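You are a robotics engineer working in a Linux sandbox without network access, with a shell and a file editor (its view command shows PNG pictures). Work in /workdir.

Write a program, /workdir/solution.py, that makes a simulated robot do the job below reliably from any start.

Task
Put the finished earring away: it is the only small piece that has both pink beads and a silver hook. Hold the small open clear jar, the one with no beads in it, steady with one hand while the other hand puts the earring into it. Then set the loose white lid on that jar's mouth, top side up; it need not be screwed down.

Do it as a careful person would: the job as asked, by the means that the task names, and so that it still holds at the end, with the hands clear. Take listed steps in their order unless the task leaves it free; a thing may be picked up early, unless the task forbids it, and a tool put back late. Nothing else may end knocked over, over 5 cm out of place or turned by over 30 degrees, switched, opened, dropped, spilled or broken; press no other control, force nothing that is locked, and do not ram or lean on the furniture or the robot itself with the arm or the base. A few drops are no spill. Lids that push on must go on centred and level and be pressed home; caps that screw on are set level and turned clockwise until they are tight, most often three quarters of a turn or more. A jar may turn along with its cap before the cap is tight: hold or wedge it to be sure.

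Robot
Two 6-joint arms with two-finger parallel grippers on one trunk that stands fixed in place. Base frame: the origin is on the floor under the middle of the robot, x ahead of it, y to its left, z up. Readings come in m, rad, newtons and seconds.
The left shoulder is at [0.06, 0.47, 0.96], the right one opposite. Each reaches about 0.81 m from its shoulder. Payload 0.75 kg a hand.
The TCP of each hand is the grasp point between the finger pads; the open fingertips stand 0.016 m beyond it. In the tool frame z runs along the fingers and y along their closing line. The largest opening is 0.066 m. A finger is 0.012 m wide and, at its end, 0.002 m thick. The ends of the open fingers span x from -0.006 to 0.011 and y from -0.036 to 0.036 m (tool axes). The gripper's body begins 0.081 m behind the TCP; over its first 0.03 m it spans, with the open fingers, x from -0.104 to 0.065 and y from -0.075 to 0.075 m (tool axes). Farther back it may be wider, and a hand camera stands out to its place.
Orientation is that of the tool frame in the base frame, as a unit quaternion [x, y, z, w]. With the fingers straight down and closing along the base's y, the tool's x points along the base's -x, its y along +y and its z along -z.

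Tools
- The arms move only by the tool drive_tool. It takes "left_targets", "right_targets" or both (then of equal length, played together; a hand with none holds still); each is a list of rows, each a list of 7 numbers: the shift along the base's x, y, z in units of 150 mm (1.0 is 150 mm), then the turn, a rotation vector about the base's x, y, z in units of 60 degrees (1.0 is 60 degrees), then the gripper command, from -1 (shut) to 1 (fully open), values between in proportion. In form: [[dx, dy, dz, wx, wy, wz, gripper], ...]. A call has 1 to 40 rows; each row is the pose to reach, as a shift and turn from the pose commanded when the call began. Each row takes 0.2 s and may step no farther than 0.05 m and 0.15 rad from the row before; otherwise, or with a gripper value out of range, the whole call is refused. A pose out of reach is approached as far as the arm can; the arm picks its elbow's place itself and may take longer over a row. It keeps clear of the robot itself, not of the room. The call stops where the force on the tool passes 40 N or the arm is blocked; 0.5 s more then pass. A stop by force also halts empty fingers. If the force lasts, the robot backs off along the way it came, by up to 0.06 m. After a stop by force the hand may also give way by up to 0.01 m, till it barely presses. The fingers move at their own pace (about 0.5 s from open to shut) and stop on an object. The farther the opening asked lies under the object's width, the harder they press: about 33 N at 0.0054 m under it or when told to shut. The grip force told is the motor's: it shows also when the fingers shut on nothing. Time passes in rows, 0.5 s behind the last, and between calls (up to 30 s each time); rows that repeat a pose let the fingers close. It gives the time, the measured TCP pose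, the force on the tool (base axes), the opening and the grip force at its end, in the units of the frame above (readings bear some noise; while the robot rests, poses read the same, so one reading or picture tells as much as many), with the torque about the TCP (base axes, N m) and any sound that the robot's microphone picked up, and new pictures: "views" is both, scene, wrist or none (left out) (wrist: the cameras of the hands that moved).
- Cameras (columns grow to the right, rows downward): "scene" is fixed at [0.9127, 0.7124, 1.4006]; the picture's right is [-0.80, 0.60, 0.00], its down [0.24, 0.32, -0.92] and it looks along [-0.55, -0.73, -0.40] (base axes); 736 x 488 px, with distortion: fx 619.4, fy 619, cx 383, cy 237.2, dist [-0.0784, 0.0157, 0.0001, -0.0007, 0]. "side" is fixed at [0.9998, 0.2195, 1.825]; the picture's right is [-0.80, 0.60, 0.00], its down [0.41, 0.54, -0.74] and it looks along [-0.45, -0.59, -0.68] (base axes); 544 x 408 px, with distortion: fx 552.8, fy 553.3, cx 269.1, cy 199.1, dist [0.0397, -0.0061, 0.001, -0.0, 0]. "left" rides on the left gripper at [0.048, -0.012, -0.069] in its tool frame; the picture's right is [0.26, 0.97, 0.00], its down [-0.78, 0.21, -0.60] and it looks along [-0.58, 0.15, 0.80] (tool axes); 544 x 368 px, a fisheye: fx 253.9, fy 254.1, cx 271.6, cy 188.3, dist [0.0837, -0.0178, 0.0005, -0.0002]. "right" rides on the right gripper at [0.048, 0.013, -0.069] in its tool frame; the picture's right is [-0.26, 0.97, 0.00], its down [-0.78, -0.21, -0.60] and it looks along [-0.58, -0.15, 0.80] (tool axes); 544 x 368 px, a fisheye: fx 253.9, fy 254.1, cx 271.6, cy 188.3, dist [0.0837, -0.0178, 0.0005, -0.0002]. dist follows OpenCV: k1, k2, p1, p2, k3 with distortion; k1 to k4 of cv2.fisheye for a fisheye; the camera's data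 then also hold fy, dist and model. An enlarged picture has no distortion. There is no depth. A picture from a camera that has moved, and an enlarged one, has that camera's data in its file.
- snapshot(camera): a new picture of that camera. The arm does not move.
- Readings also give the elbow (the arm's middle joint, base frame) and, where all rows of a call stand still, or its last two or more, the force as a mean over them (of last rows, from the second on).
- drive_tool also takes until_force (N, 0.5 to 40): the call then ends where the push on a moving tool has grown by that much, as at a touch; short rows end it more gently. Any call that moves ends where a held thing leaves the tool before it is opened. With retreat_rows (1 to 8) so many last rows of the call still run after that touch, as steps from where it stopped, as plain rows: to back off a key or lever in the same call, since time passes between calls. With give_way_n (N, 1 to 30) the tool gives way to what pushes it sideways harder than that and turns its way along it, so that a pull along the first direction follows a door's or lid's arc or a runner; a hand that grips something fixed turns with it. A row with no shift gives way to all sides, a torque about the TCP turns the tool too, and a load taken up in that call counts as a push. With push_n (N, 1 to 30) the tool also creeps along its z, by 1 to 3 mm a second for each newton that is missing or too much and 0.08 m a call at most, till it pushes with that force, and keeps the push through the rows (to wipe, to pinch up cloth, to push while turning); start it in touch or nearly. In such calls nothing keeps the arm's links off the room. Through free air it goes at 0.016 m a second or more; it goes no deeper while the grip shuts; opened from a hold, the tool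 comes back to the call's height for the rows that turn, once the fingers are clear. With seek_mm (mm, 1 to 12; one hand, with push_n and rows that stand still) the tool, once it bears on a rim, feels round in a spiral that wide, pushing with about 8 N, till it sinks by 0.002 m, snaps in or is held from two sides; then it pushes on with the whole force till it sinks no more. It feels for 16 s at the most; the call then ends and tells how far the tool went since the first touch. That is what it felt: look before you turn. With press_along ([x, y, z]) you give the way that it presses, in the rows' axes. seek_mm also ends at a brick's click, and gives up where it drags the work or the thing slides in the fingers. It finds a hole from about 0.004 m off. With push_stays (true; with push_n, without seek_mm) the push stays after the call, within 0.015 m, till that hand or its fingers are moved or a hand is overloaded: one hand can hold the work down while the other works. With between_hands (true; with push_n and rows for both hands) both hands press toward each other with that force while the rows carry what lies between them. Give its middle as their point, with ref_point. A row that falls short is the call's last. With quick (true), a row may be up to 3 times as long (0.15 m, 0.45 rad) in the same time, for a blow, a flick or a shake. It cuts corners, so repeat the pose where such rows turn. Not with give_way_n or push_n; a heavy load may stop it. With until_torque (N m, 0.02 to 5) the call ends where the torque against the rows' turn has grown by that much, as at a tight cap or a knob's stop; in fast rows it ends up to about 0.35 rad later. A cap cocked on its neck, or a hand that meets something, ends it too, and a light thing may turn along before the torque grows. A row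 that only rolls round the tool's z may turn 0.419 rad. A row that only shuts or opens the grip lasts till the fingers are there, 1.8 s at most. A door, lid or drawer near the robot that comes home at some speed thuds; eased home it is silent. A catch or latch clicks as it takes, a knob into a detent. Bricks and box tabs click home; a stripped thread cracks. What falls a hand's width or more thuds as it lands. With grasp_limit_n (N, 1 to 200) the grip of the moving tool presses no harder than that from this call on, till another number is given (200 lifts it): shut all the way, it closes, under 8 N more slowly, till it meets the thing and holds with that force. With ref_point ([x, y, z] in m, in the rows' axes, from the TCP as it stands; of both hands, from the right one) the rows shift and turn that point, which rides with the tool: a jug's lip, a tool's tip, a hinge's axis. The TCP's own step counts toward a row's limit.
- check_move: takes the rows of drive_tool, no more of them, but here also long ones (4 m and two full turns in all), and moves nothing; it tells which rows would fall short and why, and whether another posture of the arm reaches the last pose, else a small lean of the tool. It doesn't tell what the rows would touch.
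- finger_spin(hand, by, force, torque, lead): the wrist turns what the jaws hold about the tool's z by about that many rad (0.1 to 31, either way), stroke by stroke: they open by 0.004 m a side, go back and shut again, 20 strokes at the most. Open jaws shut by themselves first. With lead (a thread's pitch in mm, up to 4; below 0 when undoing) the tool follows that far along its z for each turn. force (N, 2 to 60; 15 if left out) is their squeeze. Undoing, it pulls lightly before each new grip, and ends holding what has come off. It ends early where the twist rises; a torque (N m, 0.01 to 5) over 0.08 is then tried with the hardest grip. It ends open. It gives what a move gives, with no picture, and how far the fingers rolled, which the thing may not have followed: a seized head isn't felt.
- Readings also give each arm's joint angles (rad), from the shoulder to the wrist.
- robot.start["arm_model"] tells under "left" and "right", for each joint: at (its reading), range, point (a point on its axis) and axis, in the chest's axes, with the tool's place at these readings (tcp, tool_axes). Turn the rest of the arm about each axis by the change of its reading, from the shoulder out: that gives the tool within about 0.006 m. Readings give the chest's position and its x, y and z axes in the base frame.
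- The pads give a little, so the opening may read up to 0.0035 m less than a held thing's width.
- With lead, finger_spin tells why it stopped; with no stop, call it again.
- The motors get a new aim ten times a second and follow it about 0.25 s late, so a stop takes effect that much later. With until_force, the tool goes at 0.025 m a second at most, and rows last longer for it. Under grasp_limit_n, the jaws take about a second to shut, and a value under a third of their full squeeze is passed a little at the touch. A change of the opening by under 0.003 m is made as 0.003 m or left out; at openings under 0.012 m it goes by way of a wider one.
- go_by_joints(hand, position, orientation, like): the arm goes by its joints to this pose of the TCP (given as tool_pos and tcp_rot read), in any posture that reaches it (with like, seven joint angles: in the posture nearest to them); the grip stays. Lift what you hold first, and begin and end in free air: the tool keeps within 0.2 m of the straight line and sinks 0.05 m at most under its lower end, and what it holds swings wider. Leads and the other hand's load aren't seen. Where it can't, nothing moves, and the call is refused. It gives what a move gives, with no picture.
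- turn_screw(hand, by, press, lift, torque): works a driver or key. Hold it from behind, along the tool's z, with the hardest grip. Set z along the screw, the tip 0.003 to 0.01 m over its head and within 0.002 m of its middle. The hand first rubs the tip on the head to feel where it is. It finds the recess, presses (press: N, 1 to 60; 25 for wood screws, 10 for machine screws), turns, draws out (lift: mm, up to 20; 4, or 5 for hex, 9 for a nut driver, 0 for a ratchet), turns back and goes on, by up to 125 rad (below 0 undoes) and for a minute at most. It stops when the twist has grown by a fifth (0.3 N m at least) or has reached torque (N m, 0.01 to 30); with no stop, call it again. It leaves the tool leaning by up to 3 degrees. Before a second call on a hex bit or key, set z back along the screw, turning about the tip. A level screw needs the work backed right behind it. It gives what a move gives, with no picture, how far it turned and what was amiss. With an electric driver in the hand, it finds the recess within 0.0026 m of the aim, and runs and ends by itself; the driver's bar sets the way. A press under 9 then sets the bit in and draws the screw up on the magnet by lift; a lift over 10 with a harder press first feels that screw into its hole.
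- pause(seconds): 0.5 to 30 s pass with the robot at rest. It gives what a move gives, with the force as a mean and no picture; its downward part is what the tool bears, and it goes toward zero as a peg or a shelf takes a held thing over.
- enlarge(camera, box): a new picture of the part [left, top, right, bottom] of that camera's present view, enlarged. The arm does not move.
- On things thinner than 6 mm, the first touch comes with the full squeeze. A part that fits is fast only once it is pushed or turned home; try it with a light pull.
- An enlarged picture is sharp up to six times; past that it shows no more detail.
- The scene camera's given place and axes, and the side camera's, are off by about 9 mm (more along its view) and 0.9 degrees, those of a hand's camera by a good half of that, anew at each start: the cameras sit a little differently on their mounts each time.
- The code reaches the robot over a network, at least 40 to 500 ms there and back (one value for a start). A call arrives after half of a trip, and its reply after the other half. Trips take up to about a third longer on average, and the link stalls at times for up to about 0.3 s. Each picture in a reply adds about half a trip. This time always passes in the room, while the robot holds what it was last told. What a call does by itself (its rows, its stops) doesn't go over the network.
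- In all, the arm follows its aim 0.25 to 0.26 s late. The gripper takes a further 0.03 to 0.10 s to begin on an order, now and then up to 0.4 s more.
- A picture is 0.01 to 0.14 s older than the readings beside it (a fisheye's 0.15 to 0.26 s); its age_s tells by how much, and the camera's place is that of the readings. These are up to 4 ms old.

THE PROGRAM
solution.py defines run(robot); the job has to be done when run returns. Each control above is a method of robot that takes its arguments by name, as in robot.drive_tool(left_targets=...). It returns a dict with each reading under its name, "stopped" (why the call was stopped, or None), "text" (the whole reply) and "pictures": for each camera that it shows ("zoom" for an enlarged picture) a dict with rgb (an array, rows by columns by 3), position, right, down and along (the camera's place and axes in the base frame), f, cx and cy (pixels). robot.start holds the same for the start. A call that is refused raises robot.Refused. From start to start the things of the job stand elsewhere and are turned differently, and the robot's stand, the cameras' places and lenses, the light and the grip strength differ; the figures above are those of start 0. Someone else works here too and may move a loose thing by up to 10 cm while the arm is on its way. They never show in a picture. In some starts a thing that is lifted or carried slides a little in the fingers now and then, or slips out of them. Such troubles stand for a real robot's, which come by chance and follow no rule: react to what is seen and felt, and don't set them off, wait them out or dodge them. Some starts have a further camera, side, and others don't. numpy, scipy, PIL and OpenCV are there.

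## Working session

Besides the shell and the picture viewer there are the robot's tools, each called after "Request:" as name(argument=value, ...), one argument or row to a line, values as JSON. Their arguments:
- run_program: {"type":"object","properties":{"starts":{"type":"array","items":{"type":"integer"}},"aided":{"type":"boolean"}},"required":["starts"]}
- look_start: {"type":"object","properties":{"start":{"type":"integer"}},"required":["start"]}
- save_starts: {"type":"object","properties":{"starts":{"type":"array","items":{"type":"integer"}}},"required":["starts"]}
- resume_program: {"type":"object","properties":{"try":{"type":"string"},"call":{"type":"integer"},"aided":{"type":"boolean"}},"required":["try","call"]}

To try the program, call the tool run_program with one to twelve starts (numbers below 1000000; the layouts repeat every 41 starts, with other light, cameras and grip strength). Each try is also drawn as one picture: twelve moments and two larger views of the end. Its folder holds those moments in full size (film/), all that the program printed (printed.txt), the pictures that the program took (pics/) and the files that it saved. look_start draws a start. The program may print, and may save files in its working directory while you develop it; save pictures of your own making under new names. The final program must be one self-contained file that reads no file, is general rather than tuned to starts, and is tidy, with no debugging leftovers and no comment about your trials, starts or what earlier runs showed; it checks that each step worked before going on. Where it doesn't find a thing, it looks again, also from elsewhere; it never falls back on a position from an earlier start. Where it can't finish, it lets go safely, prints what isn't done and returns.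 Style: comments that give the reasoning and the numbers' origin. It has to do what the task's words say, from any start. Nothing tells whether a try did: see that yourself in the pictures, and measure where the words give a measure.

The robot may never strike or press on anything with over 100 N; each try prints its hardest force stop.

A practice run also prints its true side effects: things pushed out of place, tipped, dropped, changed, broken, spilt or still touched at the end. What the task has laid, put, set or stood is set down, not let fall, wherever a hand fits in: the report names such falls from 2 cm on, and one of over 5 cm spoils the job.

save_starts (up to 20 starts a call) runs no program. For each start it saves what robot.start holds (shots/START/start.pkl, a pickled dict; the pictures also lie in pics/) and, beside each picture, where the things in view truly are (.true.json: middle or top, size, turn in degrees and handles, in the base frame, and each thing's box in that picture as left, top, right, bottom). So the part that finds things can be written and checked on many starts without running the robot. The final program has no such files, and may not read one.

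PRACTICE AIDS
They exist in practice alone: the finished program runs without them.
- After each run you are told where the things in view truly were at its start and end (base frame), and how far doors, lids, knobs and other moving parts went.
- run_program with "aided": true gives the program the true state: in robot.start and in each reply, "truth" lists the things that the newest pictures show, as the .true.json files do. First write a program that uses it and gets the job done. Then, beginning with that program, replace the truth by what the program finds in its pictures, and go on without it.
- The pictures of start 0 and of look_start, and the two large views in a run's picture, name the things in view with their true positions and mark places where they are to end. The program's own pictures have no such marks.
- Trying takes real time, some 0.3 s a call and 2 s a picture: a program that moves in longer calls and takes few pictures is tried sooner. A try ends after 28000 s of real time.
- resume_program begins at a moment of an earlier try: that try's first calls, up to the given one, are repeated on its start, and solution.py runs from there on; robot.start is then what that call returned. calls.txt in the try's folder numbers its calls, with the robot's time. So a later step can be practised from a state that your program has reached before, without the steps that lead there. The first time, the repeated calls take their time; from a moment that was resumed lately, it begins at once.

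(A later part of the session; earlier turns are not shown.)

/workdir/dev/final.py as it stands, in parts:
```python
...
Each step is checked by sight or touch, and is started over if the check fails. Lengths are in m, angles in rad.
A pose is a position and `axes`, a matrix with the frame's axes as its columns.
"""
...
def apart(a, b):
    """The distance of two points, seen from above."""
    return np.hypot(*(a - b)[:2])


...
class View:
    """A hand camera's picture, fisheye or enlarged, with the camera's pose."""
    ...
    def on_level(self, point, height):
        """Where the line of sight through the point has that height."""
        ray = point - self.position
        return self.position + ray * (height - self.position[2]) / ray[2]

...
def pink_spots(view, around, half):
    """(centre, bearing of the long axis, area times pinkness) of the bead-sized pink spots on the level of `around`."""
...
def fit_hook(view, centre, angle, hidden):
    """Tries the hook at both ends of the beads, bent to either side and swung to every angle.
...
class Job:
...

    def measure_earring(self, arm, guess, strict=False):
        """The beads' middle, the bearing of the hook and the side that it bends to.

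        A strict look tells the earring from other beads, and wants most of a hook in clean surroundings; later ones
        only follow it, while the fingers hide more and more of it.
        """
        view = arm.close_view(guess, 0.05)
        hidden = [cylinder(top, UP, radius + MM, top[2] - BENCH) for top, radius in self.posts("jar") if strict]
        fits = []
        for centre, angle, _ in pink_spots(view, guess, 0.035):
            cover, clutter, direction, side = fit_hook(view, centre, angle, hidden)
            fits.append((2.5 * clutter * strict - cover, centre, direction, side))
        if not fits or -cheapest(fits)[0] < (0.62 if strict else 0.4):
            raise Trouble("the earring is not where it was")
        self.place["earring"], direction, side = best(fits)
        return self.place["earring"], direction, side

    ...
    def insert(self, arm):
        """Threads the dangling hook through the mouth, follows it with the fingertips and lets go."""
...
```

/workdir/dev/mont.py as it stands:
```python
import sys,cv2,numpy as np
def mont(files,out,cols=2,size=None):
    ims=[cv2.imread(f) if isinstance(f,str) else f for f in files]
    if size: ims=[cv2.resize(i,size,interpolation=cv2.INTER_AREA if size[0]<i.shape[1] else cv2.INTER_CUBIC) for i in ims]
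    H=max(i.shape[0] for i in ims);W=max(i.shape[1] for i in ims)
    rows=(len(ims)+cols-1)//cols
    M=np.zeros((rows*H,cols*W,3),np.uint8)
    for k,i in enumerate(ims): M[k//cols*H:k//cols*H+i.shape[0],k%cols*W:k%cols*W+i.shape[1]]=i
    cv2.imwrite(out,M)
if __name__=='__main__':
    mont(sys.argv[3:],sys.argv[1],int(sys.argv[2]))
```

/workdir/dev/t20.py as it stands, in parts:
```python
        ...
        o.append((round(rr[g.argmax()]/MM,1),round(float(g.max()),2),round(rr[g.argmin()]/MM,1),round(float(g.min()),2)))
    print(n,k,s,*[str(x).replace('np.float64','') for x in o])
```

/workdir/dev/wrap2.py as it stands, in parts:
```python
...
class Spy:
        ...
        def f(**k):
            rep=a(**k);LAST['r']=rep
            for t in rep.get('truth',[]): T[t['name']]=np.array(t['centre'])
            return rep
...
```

Request:
run_program(
  starts=[267,258,261,264,276,270],
  aided=true,
)

```text
start 267: the program ran to its end; ended at 229 s after 113 calls; force stops 0; side effects: none; picture: runs/056_start267/film.png
truly, at the start (base frame, m): spare bead jar middle [0.465, 0.106, 0.789], turned 159.0 degrees; jar lid middle [0.48, 0.22, 0.766], turned -90.0 degrees; bead drop middle [0.38, -0.074, 0.763], turned to -60.6 degrees (shut -125.0, open 125.0); round-nose pliers handle middle [0.582, -0.005, 0.766], turned to -0.0 degrees (shut 0.0, open 15.0); round-nose pliers middle [0.607, -0.002, 0.766], turned -90.0 degrees; sorting dish middle [0.65, -0.15, 0.772], turned -90.0 degrees; ear hook middle [0.671, 0.119, 0.761], turned 9.0 degrees; ear hook middle [0.67, 0.119, 0.761], turned -166.0 degrees; ear hook middle [0.67, 0.145, 0.761], turned -92.0 degrees; ear hook middle [0.671, 0.15, 0.761], turned -5.0 degrees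; ear hook middle [0.655, 0.176, 0.761], turned -29.0 degrees; bead link middle [0.672, 0.163, 0.763], turned 66.0 degrees
truly, at the end (base frame, m): spare bead jar middle [0.452, 0.059, 0.789], turned 158.0 degrees; bead earring middle [0.449, 0.065, 0.765], turned -88.0 degrees; jar lid middle [0.452, 0.059, 0.818], turned -108.0 degrees; sponge middle [0.63, -0.43, 0.776]; sorting dish middle [0.63, 0.43, 0.772], turned -90.0 degrees; spacer bead middle [0.603, 0.222, 0.762], turned -4.0 degrees; ear hook middle [0.643, 0.255, 0.761], turned -35.0 degrees; bead drop middle [0.441, 0.065, 0.767], turned to -124.9 degrees (shut -125.0, open 125.0); brass bangle middle [0.67, -0.32, 0.762], turned -90.0 degrees; water jug middle [0.68, -0.575, 0.832], turned -70.0 degrees; kitchen scale tare button middle [0.574, 0.665, 0.779], slid to -0.0 (shut 0.0, open 0.002)
truly, parts that move: bead drop turns from -125 (shut) to 125 (open) degrees: -60.6 at the start, -125 to -13.7 on the way, -124.9 at the end; round-nose pliers handle turns from 0 (shut) to 15 (open) degrees: -0 at the start, -0 to -0 on the way, -0 at the end; flat-nose pliers handle turns from 0 (shut) to 24 (open) degrees: -0 at the start, -0 to -0 on the way, -0 at the end; pin end turns from 0 (shut) to 85 (open) degrees: -0 at the start, -0 to -0 on the way, -0 at the end; pin end turns from 0 (shut) to 85 (open) degrees: -0 at the start, -0 to -0 on the way, -0 at the end; kitchen scale tare button slides from 0 (shut) to 2 (open) mm: -0 at the start, -0 to -0 on the way, -0 at the end
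stow_earring: injected slip insert 4

start 258: the program ran to its end; ended at 276 s after 130 calls; force stops 0; side effects: none; picture: runs/056_start258/film.png
truly, at the start (base frame, m): spare bead jar middle [0.354, 0.037, 0.789], turned 52.0 degrees; bead earring middle [0.332, -0.059, 0.761], turned 173.0 degrees; jar lid middle [0.38, 0.12, 0.766], turned -90.0 degrees; bead drop middle [0.331, -0.043, 0.763], turned to -60.6 degrees (shut -125.0, open 125.0); sorting dish middle [0.53, 0.33, 0.772], turned -90.0 degrees; bead link middle [0.572, 0.063, 0.763], turned 66.0 degrees; ear hook middle [0.57, 0.045, 0.761], turned -92.0 degrees; ear hook middle [0.571, 0.019, 0.761], turned 9.0 degrees; ear hook middle [0.57, 0.019, 0.761], turned -166.0 degrees; bead link middle [0.628, 0.109, 0.763], turned 145.0 degrees; bead link middle [0.631, 0.095, 0.763], turned 101.0 degrees; round-nose pliers handle middle [0.482, -0.105, 0.766], turned to -0.0 degrees (shut 0.0, open 15.0); bead link middle [0.636, 0.086, 0.763], turned 51.0 degrees; bead link middle [0.643, 0.095, 0.764], turned 117.0 degrees; bead link middle [0.645, 0.088, 0.763], turned 171.0 degrees; round-nose pliers middle [0.507, -0.102, 0.766], turned -90.0 degrees
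truly, at the end (base frame, m): spare bead jar middle [0.449, 0.038, 0.789], turned 51.0 degrees; bead earring middle [0.444, 0.034, 0.765], turned 70.0 degrees; jar lid middle [0.449, 0.038, 0.818], turned -130.0 degrees; sorting dish middle [0.53, 0.33, 0.772], turned -90.0 degrees; kitchen scale tare button middle [0.474, 0.565, 0.779], slid to -0.0 (shut 0.0, open 0.002); sponge middle [0.53, -0.53, 0.776]; brass bangle middle [0.57, -0.42, 0.762], turned -90.0 degrees; head pin middle [0.518, 0.214, 0.761], turned 160.0 degrees; head pin middle [0.522, 0.214, 0.761], turned 164.0 degrees; head pin middle [0.526, 0.213, 0.761], turned 169.0 degrees; head pin middle [0.531, 0.213, 0.761], turned 174.0 degrees; head pin middle [0.535, 0.216, 0.761], turned 178.0 degrees; sorting dish middle [0.61, 0.42, 0.772], turned -90.0 degrees; head pin middle [0.539, 0.213, 0.761], turned -178.0 degrees; steel bangle middle [0.6, -0.335, 0.762], turned -90.0 degrees; head pin middle [0.543, 0.214, 0.761], turned -174.0 degrees
truly, parts that move: bead drop turns from -125 (shut) to 125 (open) degrees: -60.6 at the start, -125 to -15.3 on the way, -125 at the end; round-nose pliers handle turns from 0 (shut) to 15 (open) degrees: -0 at the start, -0 to -0 on the way, -0 at the end; flat-nose pliers handle turns from 0 (shut) to 24 (open) degrees: -0 at the start, -0 to -0 on the way, -0 at the end; hook eye turns from 0 (shut) to 70 (open) degrees: -0 at the start, -0 to -0 on the way, -0 at the end; hook eye turns from 0 (shut) to 70 (open) degrees: -0 at the start, -0 to -0 on the way, -0 at the end; pin end turns from 0 (shut) to 85 (open) degrees: -0 at the start, -0 to -0 on the way, -0 at the end; pin end turns from 0 (shut) to 85 (open) degrees: 0 at the start, 0 to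 0 on the way, 0 at the end; hook eye turns from 0 (shut) to 70 (open) degrees: -0 at the start, -0 to -0 on the way, -0 at the end
stow_earring: the jar is not where it was
close_jar: injected slip set_lid 1

start 261: the program ran to its end; ended at 220 s after 101 calls; force stops 0; side effects: none; picture: runs/056_start261/film.png
truly, at the start (base frame, m): spare bead jar middle [0.363, 0.063, 0.789], turned -114.0 degrees; bead earring middle [0.413, -0.094, 0.761], turned -89.0 degrees; jar lid middle [0.43, 0.12, 0.766], turned -90.0 degrees; bead drop middle [0.398, -0.097, 0.763], turned to -60.6 degrees (shut -125.0, open 125.0); round-nose pliers handle middle [0.532, -0.105, 0.766], turned to -0.0 degrees (shut 0.0, open 15.0); sorting dish middle [0.58, 0.33, 0.772], turned -90.0 degrees; round-nose pliers middle [0.557, -0.102, 0.766], turned -90.0 degrees; ear hook middle [0.593, 0.155, 0.761], turned -35.0 degrees; ear hook middle [0.621, 0.019, 0.761], turned 9.0 degrees; ear hook middle [0.62, 0.019, 0.761], turned -166.0 degrees; sorting dish middle [0.6, -0.25, 0.772], turned -90.0 degrees; sorting dish middle [0.66, 0.42, 0.772], turned -90.0 degrees; kitchen scale tare button middle [0.524, 0.565, 0.779], slid to -0.0 (shut 0.0, open 0.002)
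truly, at the end (base frame, m): spare bead jar middle [0.349, 0.05, 0.789], turned -114.0 degrees; bead earring middle [0.347, 0.044, 0.765], turned -96.0 degrees; jar lid middle [0.349, 0.05, 0.818], turned -50.0 degrees; sorting dish middle [0.58, 0.33, 0.772], turned -90.0 degrees; sponge middle [0.58, -0.53, 0.776]; brass bangle middle [0.62, -0.42, 0.762], turned -90.0 degrees; sorting dish middle [0.6, -0.25, 0.772], turned -90.0 degrees; head pin middle [0.568, 0.214, 0.761], turned 160.0 degrees; head pin middle [0.572, 0.214, 0.761], turned 164.0 degrees; head pin middle [0.576, 0.213, 0.761], turned 169.0 degrees; head pin middle [0.581, 0.213, 0.761], turned 174.0 degrees; head pin middle [0.585, 0.216, 0.761], turned 178.0 degrees; head pin middle [0.589, 0.213, 0.761], turned -178.0 degrees; head pin middle [0.593, 0.214, 0.761], turned -174.0 degrees; sorting dish middle [0.66, 0.42, 0.772], turned -90.0 degrees; head pin middle [0.597, 0.213, 0.761], turned -169.0 degrees
truly, parts that move: bead drop turns from -125 (shut) to 125 (open) degrees: -60.6 at the start, -107.6 to -13.8 on the way, -107.6 at the end; round-nose pliers handle turns from 0 (shut) to 15 (open) degrees: -0 at the start, -0 to -0 on the way, -0 at the end; kitchen scale tare button slides from 0 (shut) to 2 (open) mm: -0 at the start, -0 to -0 on the way, -0 at the end; flat-nose pliers handle turns from 0 (shut) to 24 (open) degrees: -0 at the start, -0 to -0 on the way, -0 at the end
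stow_earring: injected slip insert 3

start 264: the program ran to its end; ended at 201 s after 107 calls; force stops 0; side effects: none; picture: runs/056_start264/film.png
truly, at the start (base frame, m): spare bead jar middle [0.445, -0.055, 0.789], turned 141.0 degrees; bead earring middle [0.335, -0.188, 0.761], turned 98.0 degrees; jar lid middle [0.38, 0.07, 0.766], turned -90.0 degrees; bead drop middle [0.35, -0.183, 0.763], turned to -60.6 degrees (shut -125.0, open 125.0); ear hook middle [0.543, 0.105, 0.761], turned -35.0 degrees; ear hook middle [0.555, 0.026, 0.761], turned -29.0 degrees; ear hook middle [0.583, 0.087, 0.761], turned -151.0 degrees; ear hook middle [0.587, 0.091, 0.761], turned -1.0 degrees; bead link middle [0.572, 0.013, 0.763], turned 66.0 degrees; ear hook middle [0.571, 0.0, 0.761], turned -5.0 degrees; ear hook middle [0.57, -0.005, 0.761], turned -92.0 degrees; sorting dish middle [0.53, 0.28, 0.772], turned -90.0 degrees; round-nose pliers handle middle [0.482, -0.155, 0.766], turned to -0.0 degrees (shut 0.0, open 15.0); ear hook middle [0.571, -0.031, 0.761], turned 9.0 degrees; ear hook middle [0.57, -0.031, 0.761], turned -166.0 degrees; round-nose pliers middle [0.507, -0.152, 0.766], turned -90.0 degrees
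truly, at the end (base frame, m): spare bead jar middle [0.372, -0.012, 0.789], turned 142.0 degrees; bead earring middle [0.369, -0.012, 0.765], turned 133.0 degrees; jar lid middle [0.372, -0.012, 0.818], turned -102.0 degrees; sorting dish middle [0.55, -0.3, 0.772], turned -90.0 degrees; sorting dish middle [0.53, 0.28, 0.772], turned -90.0 degrees; brass bangle middle [0.57, -0.47, 0.762], turned -90.0 degrees; sponge middle [0.53, -0.58, 0.776]; steel bangle middle [0.6, -0.385, 0.762], turned -90.0 degrees; round-nose pliers handle middle [0.482, -0.155, 0.766], turned to -0.0 degrees (shut 0.0, open 15.0); sorting dish middle [0.61, 0.37, 0.772], turned -90.0 degrees; kitchen scale middle [0.56, 0.57, 0.769], turned -90.0 degrees; round-nose pliers middle [0.507, -0.152, 0.766], turned -90.0 degrees; head pin middle [0.518, 0.164, 0.761], turned 160.0 degrees; head pin middle [0.522, 0.164, 0.761], turned 164.0 degrees; head pin middle [0.526, 0.163, 0.761], turned 169.0 degrees; head pin middle [0.531, 0.163, 0.761], turned 174.0 degrees
truly, parts that move: bead drop turns from -125 (shut) to 125 (open) degrees: -60.6 at the start, -117.7 to -0.3 on the way, -117.7 at the end; round-nose pliers handle turns from 0 (shut) to 15 (open) degrees: -0 at the start, -0 to -0 on the way, -0 at the end; hook eye turns from 0 (shut) to 70 (open) degrees: -0 at the start, -0 to -0 on the way, -0 at the end; hook eye turns from 0 (shut) to 70 (open) degrees: -0 at the start, -0 to -0 on the way, -0 at the end; hook eye turns from 0 (shut) to 70 (open) degrees: -0 at the start, -0 to -0 on the way, -0 at the end; hook eye turns from 0 (shut) to 70 (open) degrees: -0 at the start, -0 to -0 on the way, -0 at the end; hook eye turns from 0 (shut) to 70 (open) degrees: -0 at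 the start, -0 to -0 on the way, -0 at the end; hook eye turns from 0 (shut) to 70 (open) degrees: -0 at the start, -0 to -0 on the way, -0 at the end
stow_earring: the jar is not where it was

start 276: the program ran to its end; ended at 646 s after 351 calls; force stops 0; side effects: none; picture: runs/056_start276/film.png
truly, at the start (base frame, m): spare bead jar middle [0.381, -0.13, 0.789], turned -156.0 degrees; bead earring middle [0.437, -0.177, 0.761], turned -177.0 degrees; jar lid middle [0.38, 0.07, 0.766], turned -90.0 degrees; bead drop middle [0.434, -0.162, 0.763], turned to -60.6 degrees (shut -125.0, open 125.0); ear hook middle [0.543, 0.105, 0.761], turned -35.0 degrees; ear hook middle [0.555, 0.026, 0.761], turned -29.0 degrees; round-nose pliers handle middle [0.482, -0.155, 0.766], turned to -0.0 degrees (shut 0.0, open 15.0); ear hook middle [0.571, 0.0, 0.761], turned -5.0 degrees; bead link middle [0.572, 0.013, 0.763], turned 66.0 degrees; ear hook middle [0.57, -0.005, 0.761], turned -92.0 degrees; round-nose pliers middle [0.507, -0.152, 0.766], turned -90.0 degrees; ear hook middle [0.57, -0.031, 0.761], turned -166.0 degrees; ear hook middle [0.583, 0.087, 0.761], turned -151.0 degrees; ear hook middle [0.587, 0.091, 0.761], turned -1.0 degrees; sorting dish middle [0.55, -0.3, 0.772], turned -90.0 degrees; sorting dish middle [0.53, 0.28, 0.772], turned -90.0 degrees
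truly, at the end (base frame, m): spare bead jar middle [0.476, -0.053, 0.789], turned -162.0 degrees; bead earring middle [0.488, -0.051, 0.773], turned -164.0 degrees; jar lid middle [0.476, -0.053, 0.818], turned -98.0 degrees; sorting dish middle [0.53, 0.28, 0.772], turned -90.0 degrees; sorting dish middle [0.55, -0.3, 0.772], turned -90.0 degrees; brass bangle middle [0.57, -0.47, 0.762], turned -90.0 degrees; sponge middle [0.53, -0.58, 0.776]; steel bangle middle [0.6, -0.385, 0.762], turned -90.0 degrees; sorting dish middle [0.61, 0.37, 0.772], turned -90.0 degrees; round-nose pliers handle middle [0.482, -0.155, 0.766], turned to -0.0 degrees (shut 0.0, open 15.0); kitchen scale middle [0.56, 0.57, 0.769], turned -90.0 degrees; round-nose pliers middle [0.507, -0.152, 0.766], turned -90.0 degrees; head pin middle [0.531, 0.163, 0.761], turned 174.0 degrees; head pin middle [0.535, 0.166, 0.761], turned 178.0 degrees; head pin middle [0.539, 0.163, 0.761], turned -178.0 degrees; head pin middle [0.543, 0.164, 0.761], turned -174.0 degrees
truly, parts that move: bead drop turns from -125 (shut) to 125 (open) degrees: -60.6 at the start, -64.5 to 130.4 on the way, 106.7 at the end; round-nose pliers handle turns from 0 (shut) to 15 (open) degrees: -0 at the start, -0 to -0 on the way, -0 at the end; kitchen scale tare button slides from 0 (shut) to 2 (open) mm: -0 at the start, -0 to -0 on the way, -0 at the end; flat-nose pliers handle turns from 0 (shut) to 24 (open) degrees: -0 at the start, -0 to -0 on the way, -0 at the end; hook eye turns from 0 (shut) to 70 (open) degrees: -0 at the start, -0 to -0 on the way, -0 at the end; hook eye turns from 0 (shut) to 70 (open) degrees: -0 at the start, -0 to -0 on the way, -0 at the end; hook eye turns from 0 (shut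) to 70 (open) degrees: -0 at the start, -0 to -0 on the way, -0 at the end; hook eye turns from 0 (shut) to 70 (open) degrees: -0 at the start, -0 to -0 on the way, -0 at the end
stow_earring: injected slip insert 1
stow_earring: the jar is not where it was
stow_earring: the jar is not where it was
stow_earring: the earring is not where it was
stow_earring: the earring is not where it was

start 270: the program ran to its end; ended at 998 s after 422 calls; force stops 0; side effects: none; picture: runs/056_start270/film.png
truly, at the start (base frame, m): spare bead jar middle [0.45, 0.087, 0.789], turned 48.0 degrees; bead earring middle [0.361, -0.007, 0.761], turned -54.0 degrees; jar lid middle [0.38, 0.17, 0.766], turned -90.0 degrees; bead drop middle [0.349, -0.018, 0.763], turned to -60.6 degrees (shut -125.0, open 125.0); round-nose pliers handle middle [0.482, -0.055, 0.766], turned to -0.0 degrees (shut 0.0, open 15.0); round-nose pliers middle [0.507, -0.052, 0.766], turned -90.0 degrees; sorting dish middle [0.53, 0.38, 0.772], turned -90.0 degrees; sorting dish middle [0.55, -0.2, 0.772], turned -90.0 degrees; ear hook middle [0.571, 0.069, 0.761], turned 9.0 degrees; ear hook middle [0.57, 0.069, 0.761], turned -166.0 degrees; ear hook middle [0.57, 0.095, 0.761], turned -92.0 degrees; ear hook middle [0.571, 0.1, 0.761], turned -5.0 degrees; ear hook middle [0.555, 0.126, 0.761], turned -29.0 degrees; bead link middle [0.572, 0.113, 0.763], turned 66.0 degrees; sorting dish middle [0.61, 0.47, 0.772], turned -90.0 degrees; bead link middle [0.628, 0.159, 0.763], turned 145.0 degrees
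truly, at the end (base frame, m): spare bead jar middle [0.453, 0.086, 0.789], turned 47.0 degrees; bead earring middle [0.392, -0.014, 0.762], turned 77.0 degrees; jar lid middle [0.38, 0.17, 0.766], turned -90.0 degrees; sorting dish middle [0.53, 0.38, 0.772], turned -90.0 degrees; sponge middle [0.53, -0.48, 0.776]; brass bangle middle [0.57, -0.37, 0.762], turned -90.0 degrees; kitchen scale tare button middle [0.474, 0.615, 0.779], slid to -0.0 (shut 0.0, open 0.002); sorting dish middle [0.61, 0.47, 0.772], turned -90.0 degrees; water jug middle [0.58, -0.625, 0.832], turned -70.0 degrees; sorting dish middle [0.55, -0.2, 0.772], turned -90.0 degrees; steel bangle middle [0.6, -0.285, 0.762], turned -90.0 degrees; ear hook middle [0.555, 0.126, 0.761], turned -29.0 degrees; kitchen scale middle [0.56, 0.67, 0.769], turned -90.0 degrees
truly, parts that move: bead drop turns from -125 (shut) to 125 (open) degrees: -60.6 at the start, -60.9 to 59.7 on the way, 59.7 at the end; round-nose pliers handle turns from 0 (shut) to 15 (open) degrees: -0 at the start, -0 to -0 on the way, -0 at the end; kitchen scale tare button slides from 0 (shut) to 2 (open) mm: -0 at the start, -0 to -0 on the way, -0 at the end; hook eye turns from 0 (shut) to 70 (open) degrees: -0 at the start, -0 to -0 on the way, -0 at the end; hook eye turns from 0 (shut) to 70 (open) degrees: -0 at the start, -0 to -0 on the way, -0 at the end; hook eye turns from 0 (shut) to 70 (open) degrees: -0 at the start, -0 to -0 on the way, -0 at the end; hook eye turns from 0 (shut) to 70 (open) degrees: -0 at the start, -0 to -0 on the way, -0 at the end; pin end turns from 0 (shut) to 85 (open) degrees: -0 at the start, -0 to -0 on the way, -0 at the end
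stow_earring: injected slip insert 2
stow_earring: the earring was not found
stow_earring: the earring was not found
Not done: the earring is not in the jar, and the lid is not on.
```

```bash
cd /workdir && python - <<'EOF'
import sys; sys.path.insert(0,'dev')
from final import *
from mont import mont
import pickle
np.set_printoptions(precision=1,suppress=True,linewidth=200)
ims=[]
for run in ('056_start270','056_start276'):
    R=pickle.load(open(f'runs/{run}/rec.pkl','rb'))
    n=0
    for i,r in enumerate(R):
        if 'measure_earring' in r['stack'] and 'bead drop' in r['truth'] and i>16:
            v=View(r['picture'],r['position'],r['axes']); g=r['truth']['bead drop']
            mid=v.on_level(v.position+v.axes@np.r_[(np.array(v.grey.shape[::-1])/2-v.centre)/v.f,1],0.763)
            if apart(mid,g)>0.05: continue
            fits=[(np.round(c*1000),)+tuple(np.round(fit_hook(v,c,a,[]),2)) for c,a,_ in pink_spots(v,mid,0.035)]
            print(run,i,r['stack'][2:4],g,[ (list(f[0]),float(f[1]),float(f[2])) for f in fits].__repr__().replace('np.float64','')[:110])
            if n<(3 if '270' in run else 9): ims.append(cv2.resize(r['picture']['rgb'],(300,240)))
            n+=1
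mont(ims[:12],'/tmp/m.png',4)
EOF
```

```text
056_start270 27 ['confirm', 'find'] [ 0.4 -0.   0.8] [([(404.0), (-20.0), (763.0)], 0.81, 0.07)]
056_start270 31 ['confirm', 'find'] [ 0.4 -0.   0.8] [([(406.0), (-4.0), (763.0)], 0.5, 0.06)]
056_start270 104 ['confirm', 'find'] [ 0.4 -0.   0.8] [([(406.0), (-4.0), (763.0)], 0.51, 0.06)]
056_start276 17 ['pick_earring', 'stow_earring'] [ 0.4 -0.2  0.8] [([(442.0), (-167.0), (763.0)], 0.97, 0.01)]
056_start276 18 ['pick_earring', 'stow_earring'] [ 0.4 -0.2  0.8] [([(439.0), (-164.0), (763.0)], 0.96, 0.02)]
056_start276 19 ['pick_earring', 'stow_earring'] [ 0.4 -0.2  0.8] [([(440.0), (-163.0), (763.0)], 0.94, 0.03)]
056_start276 49 ['confirm', 'find'] [ 0.4 -0.2  0.8] [([(407.0), (-259.0), (763.0)], 0.96, 0.01)]
056_start276 59 ['confirm', 'find'] [ 0.4 -0.2  0.8] [([(408.0), (-258.0), (763.0)], 0.96, 0.01)]
056_start276 60 ['pick_earring', 'stow_earring'] [ 0.4 -0.2  0.8] [([(384.0), (-246.0), (763.0)], 0.96, 0.02)]
056_start276 61 ['pick_earring', 'stow_earring'] [ 0.4 -0.2  0.8] [([(387.0), (-233.0), (763.0)], 0.97, 0.01)]
056_start276 62 ['pick_earring', 'stow_earring'] [ 0.4 -0.2  0.8] [([(389.0), (-230.0), (763.0)], 0.62, 0.01)]
056_start276 63 ['pick_earring', 'stow_earring'] [ 0.4 -0.2  0.8] [([(389.0), (-229.0), (763.0)], 0.38, 0.02)]
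056_start276 65 ['confirm', 'find'] [ 0.4 -0.2  0.8] [([(409.0), (-259.0), (763.0)], 0.97, 0.01)]
056_start276 75 ['confirm', 'find'] [ 0.4 -0.2  0.8] [([(409.0), (-259.0), (763.0)], 0.97, 0.01)]
056_start276 76 ['pick_earring', 'stow_earring'] [ 0.4 -0.2  0.8] []
056_start276 77 ['pick_earring', 'stow_earring'] [ 0.4 -0.2  0.8] [([(380.0), (-232.0), (763.0)], 0.93, 0.01)]
056_start276 78 ['pick_earring', 'stow_earring'] [ 0.4 -0.2  0.8] [([(384.0), (-226.0), (763.0)], 0.6, 0.01)]
056_start276 79 ['pick_earring', 'stow_earring'] [ 0.4 -0.2  0.8] [([(384.0), (-225.0), (763.0)], 0.41, 0.03)]
056_start276 80 ['pick_earring', 'stow_earring'] [ 0.4 -0.2  0.8] [([(384.0), (-226.0), (763.0)], 0.43, 0.03)]
056_start276 81 ['pick_earring', 'stow_earring'] [ 0.4 -0.2  0.8] [([(384.0), (-226.0), (763.0)], 0.4, 0.01)]
056_start276 83 ['confirm', 'find'] [ 0.4 -0.2  0.8] [([(409.0), (-260.0), (763.0)], 0.96, 0.01)]
056_start276 93 ['confirm', 'find'] [ 0.4 -0.2  0.8] [([(409.0), (-260.0), (763.0)], 0.97, 0.01)]
056_start276 94 ['pick_earring', 'stow_earring'] [ 0.4 -0.2  0.8] [([(391.0), (-251.0), (763.0)], 0.96, 0.01)]
056_start276 95 ['pick_earring', 'stow_earring'] [ 0.4 -0.2  0.8] [([(386.0), (-241.0), (763.0)], 0.98, 0.02)]
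056_start276 96 ['pick_earring', 'stow_earring'] [ 0.4 -0.2  0.8] [([(387.0), (-235.0), (763.0)], 0.98, 0.03)]
056_start276 97 ['pick_earring', 'stow_earring'] [ 0.4 -0.2  0.8] [([(386.0), (-233.0), (763.0)], 0.82, 0.03)]
```

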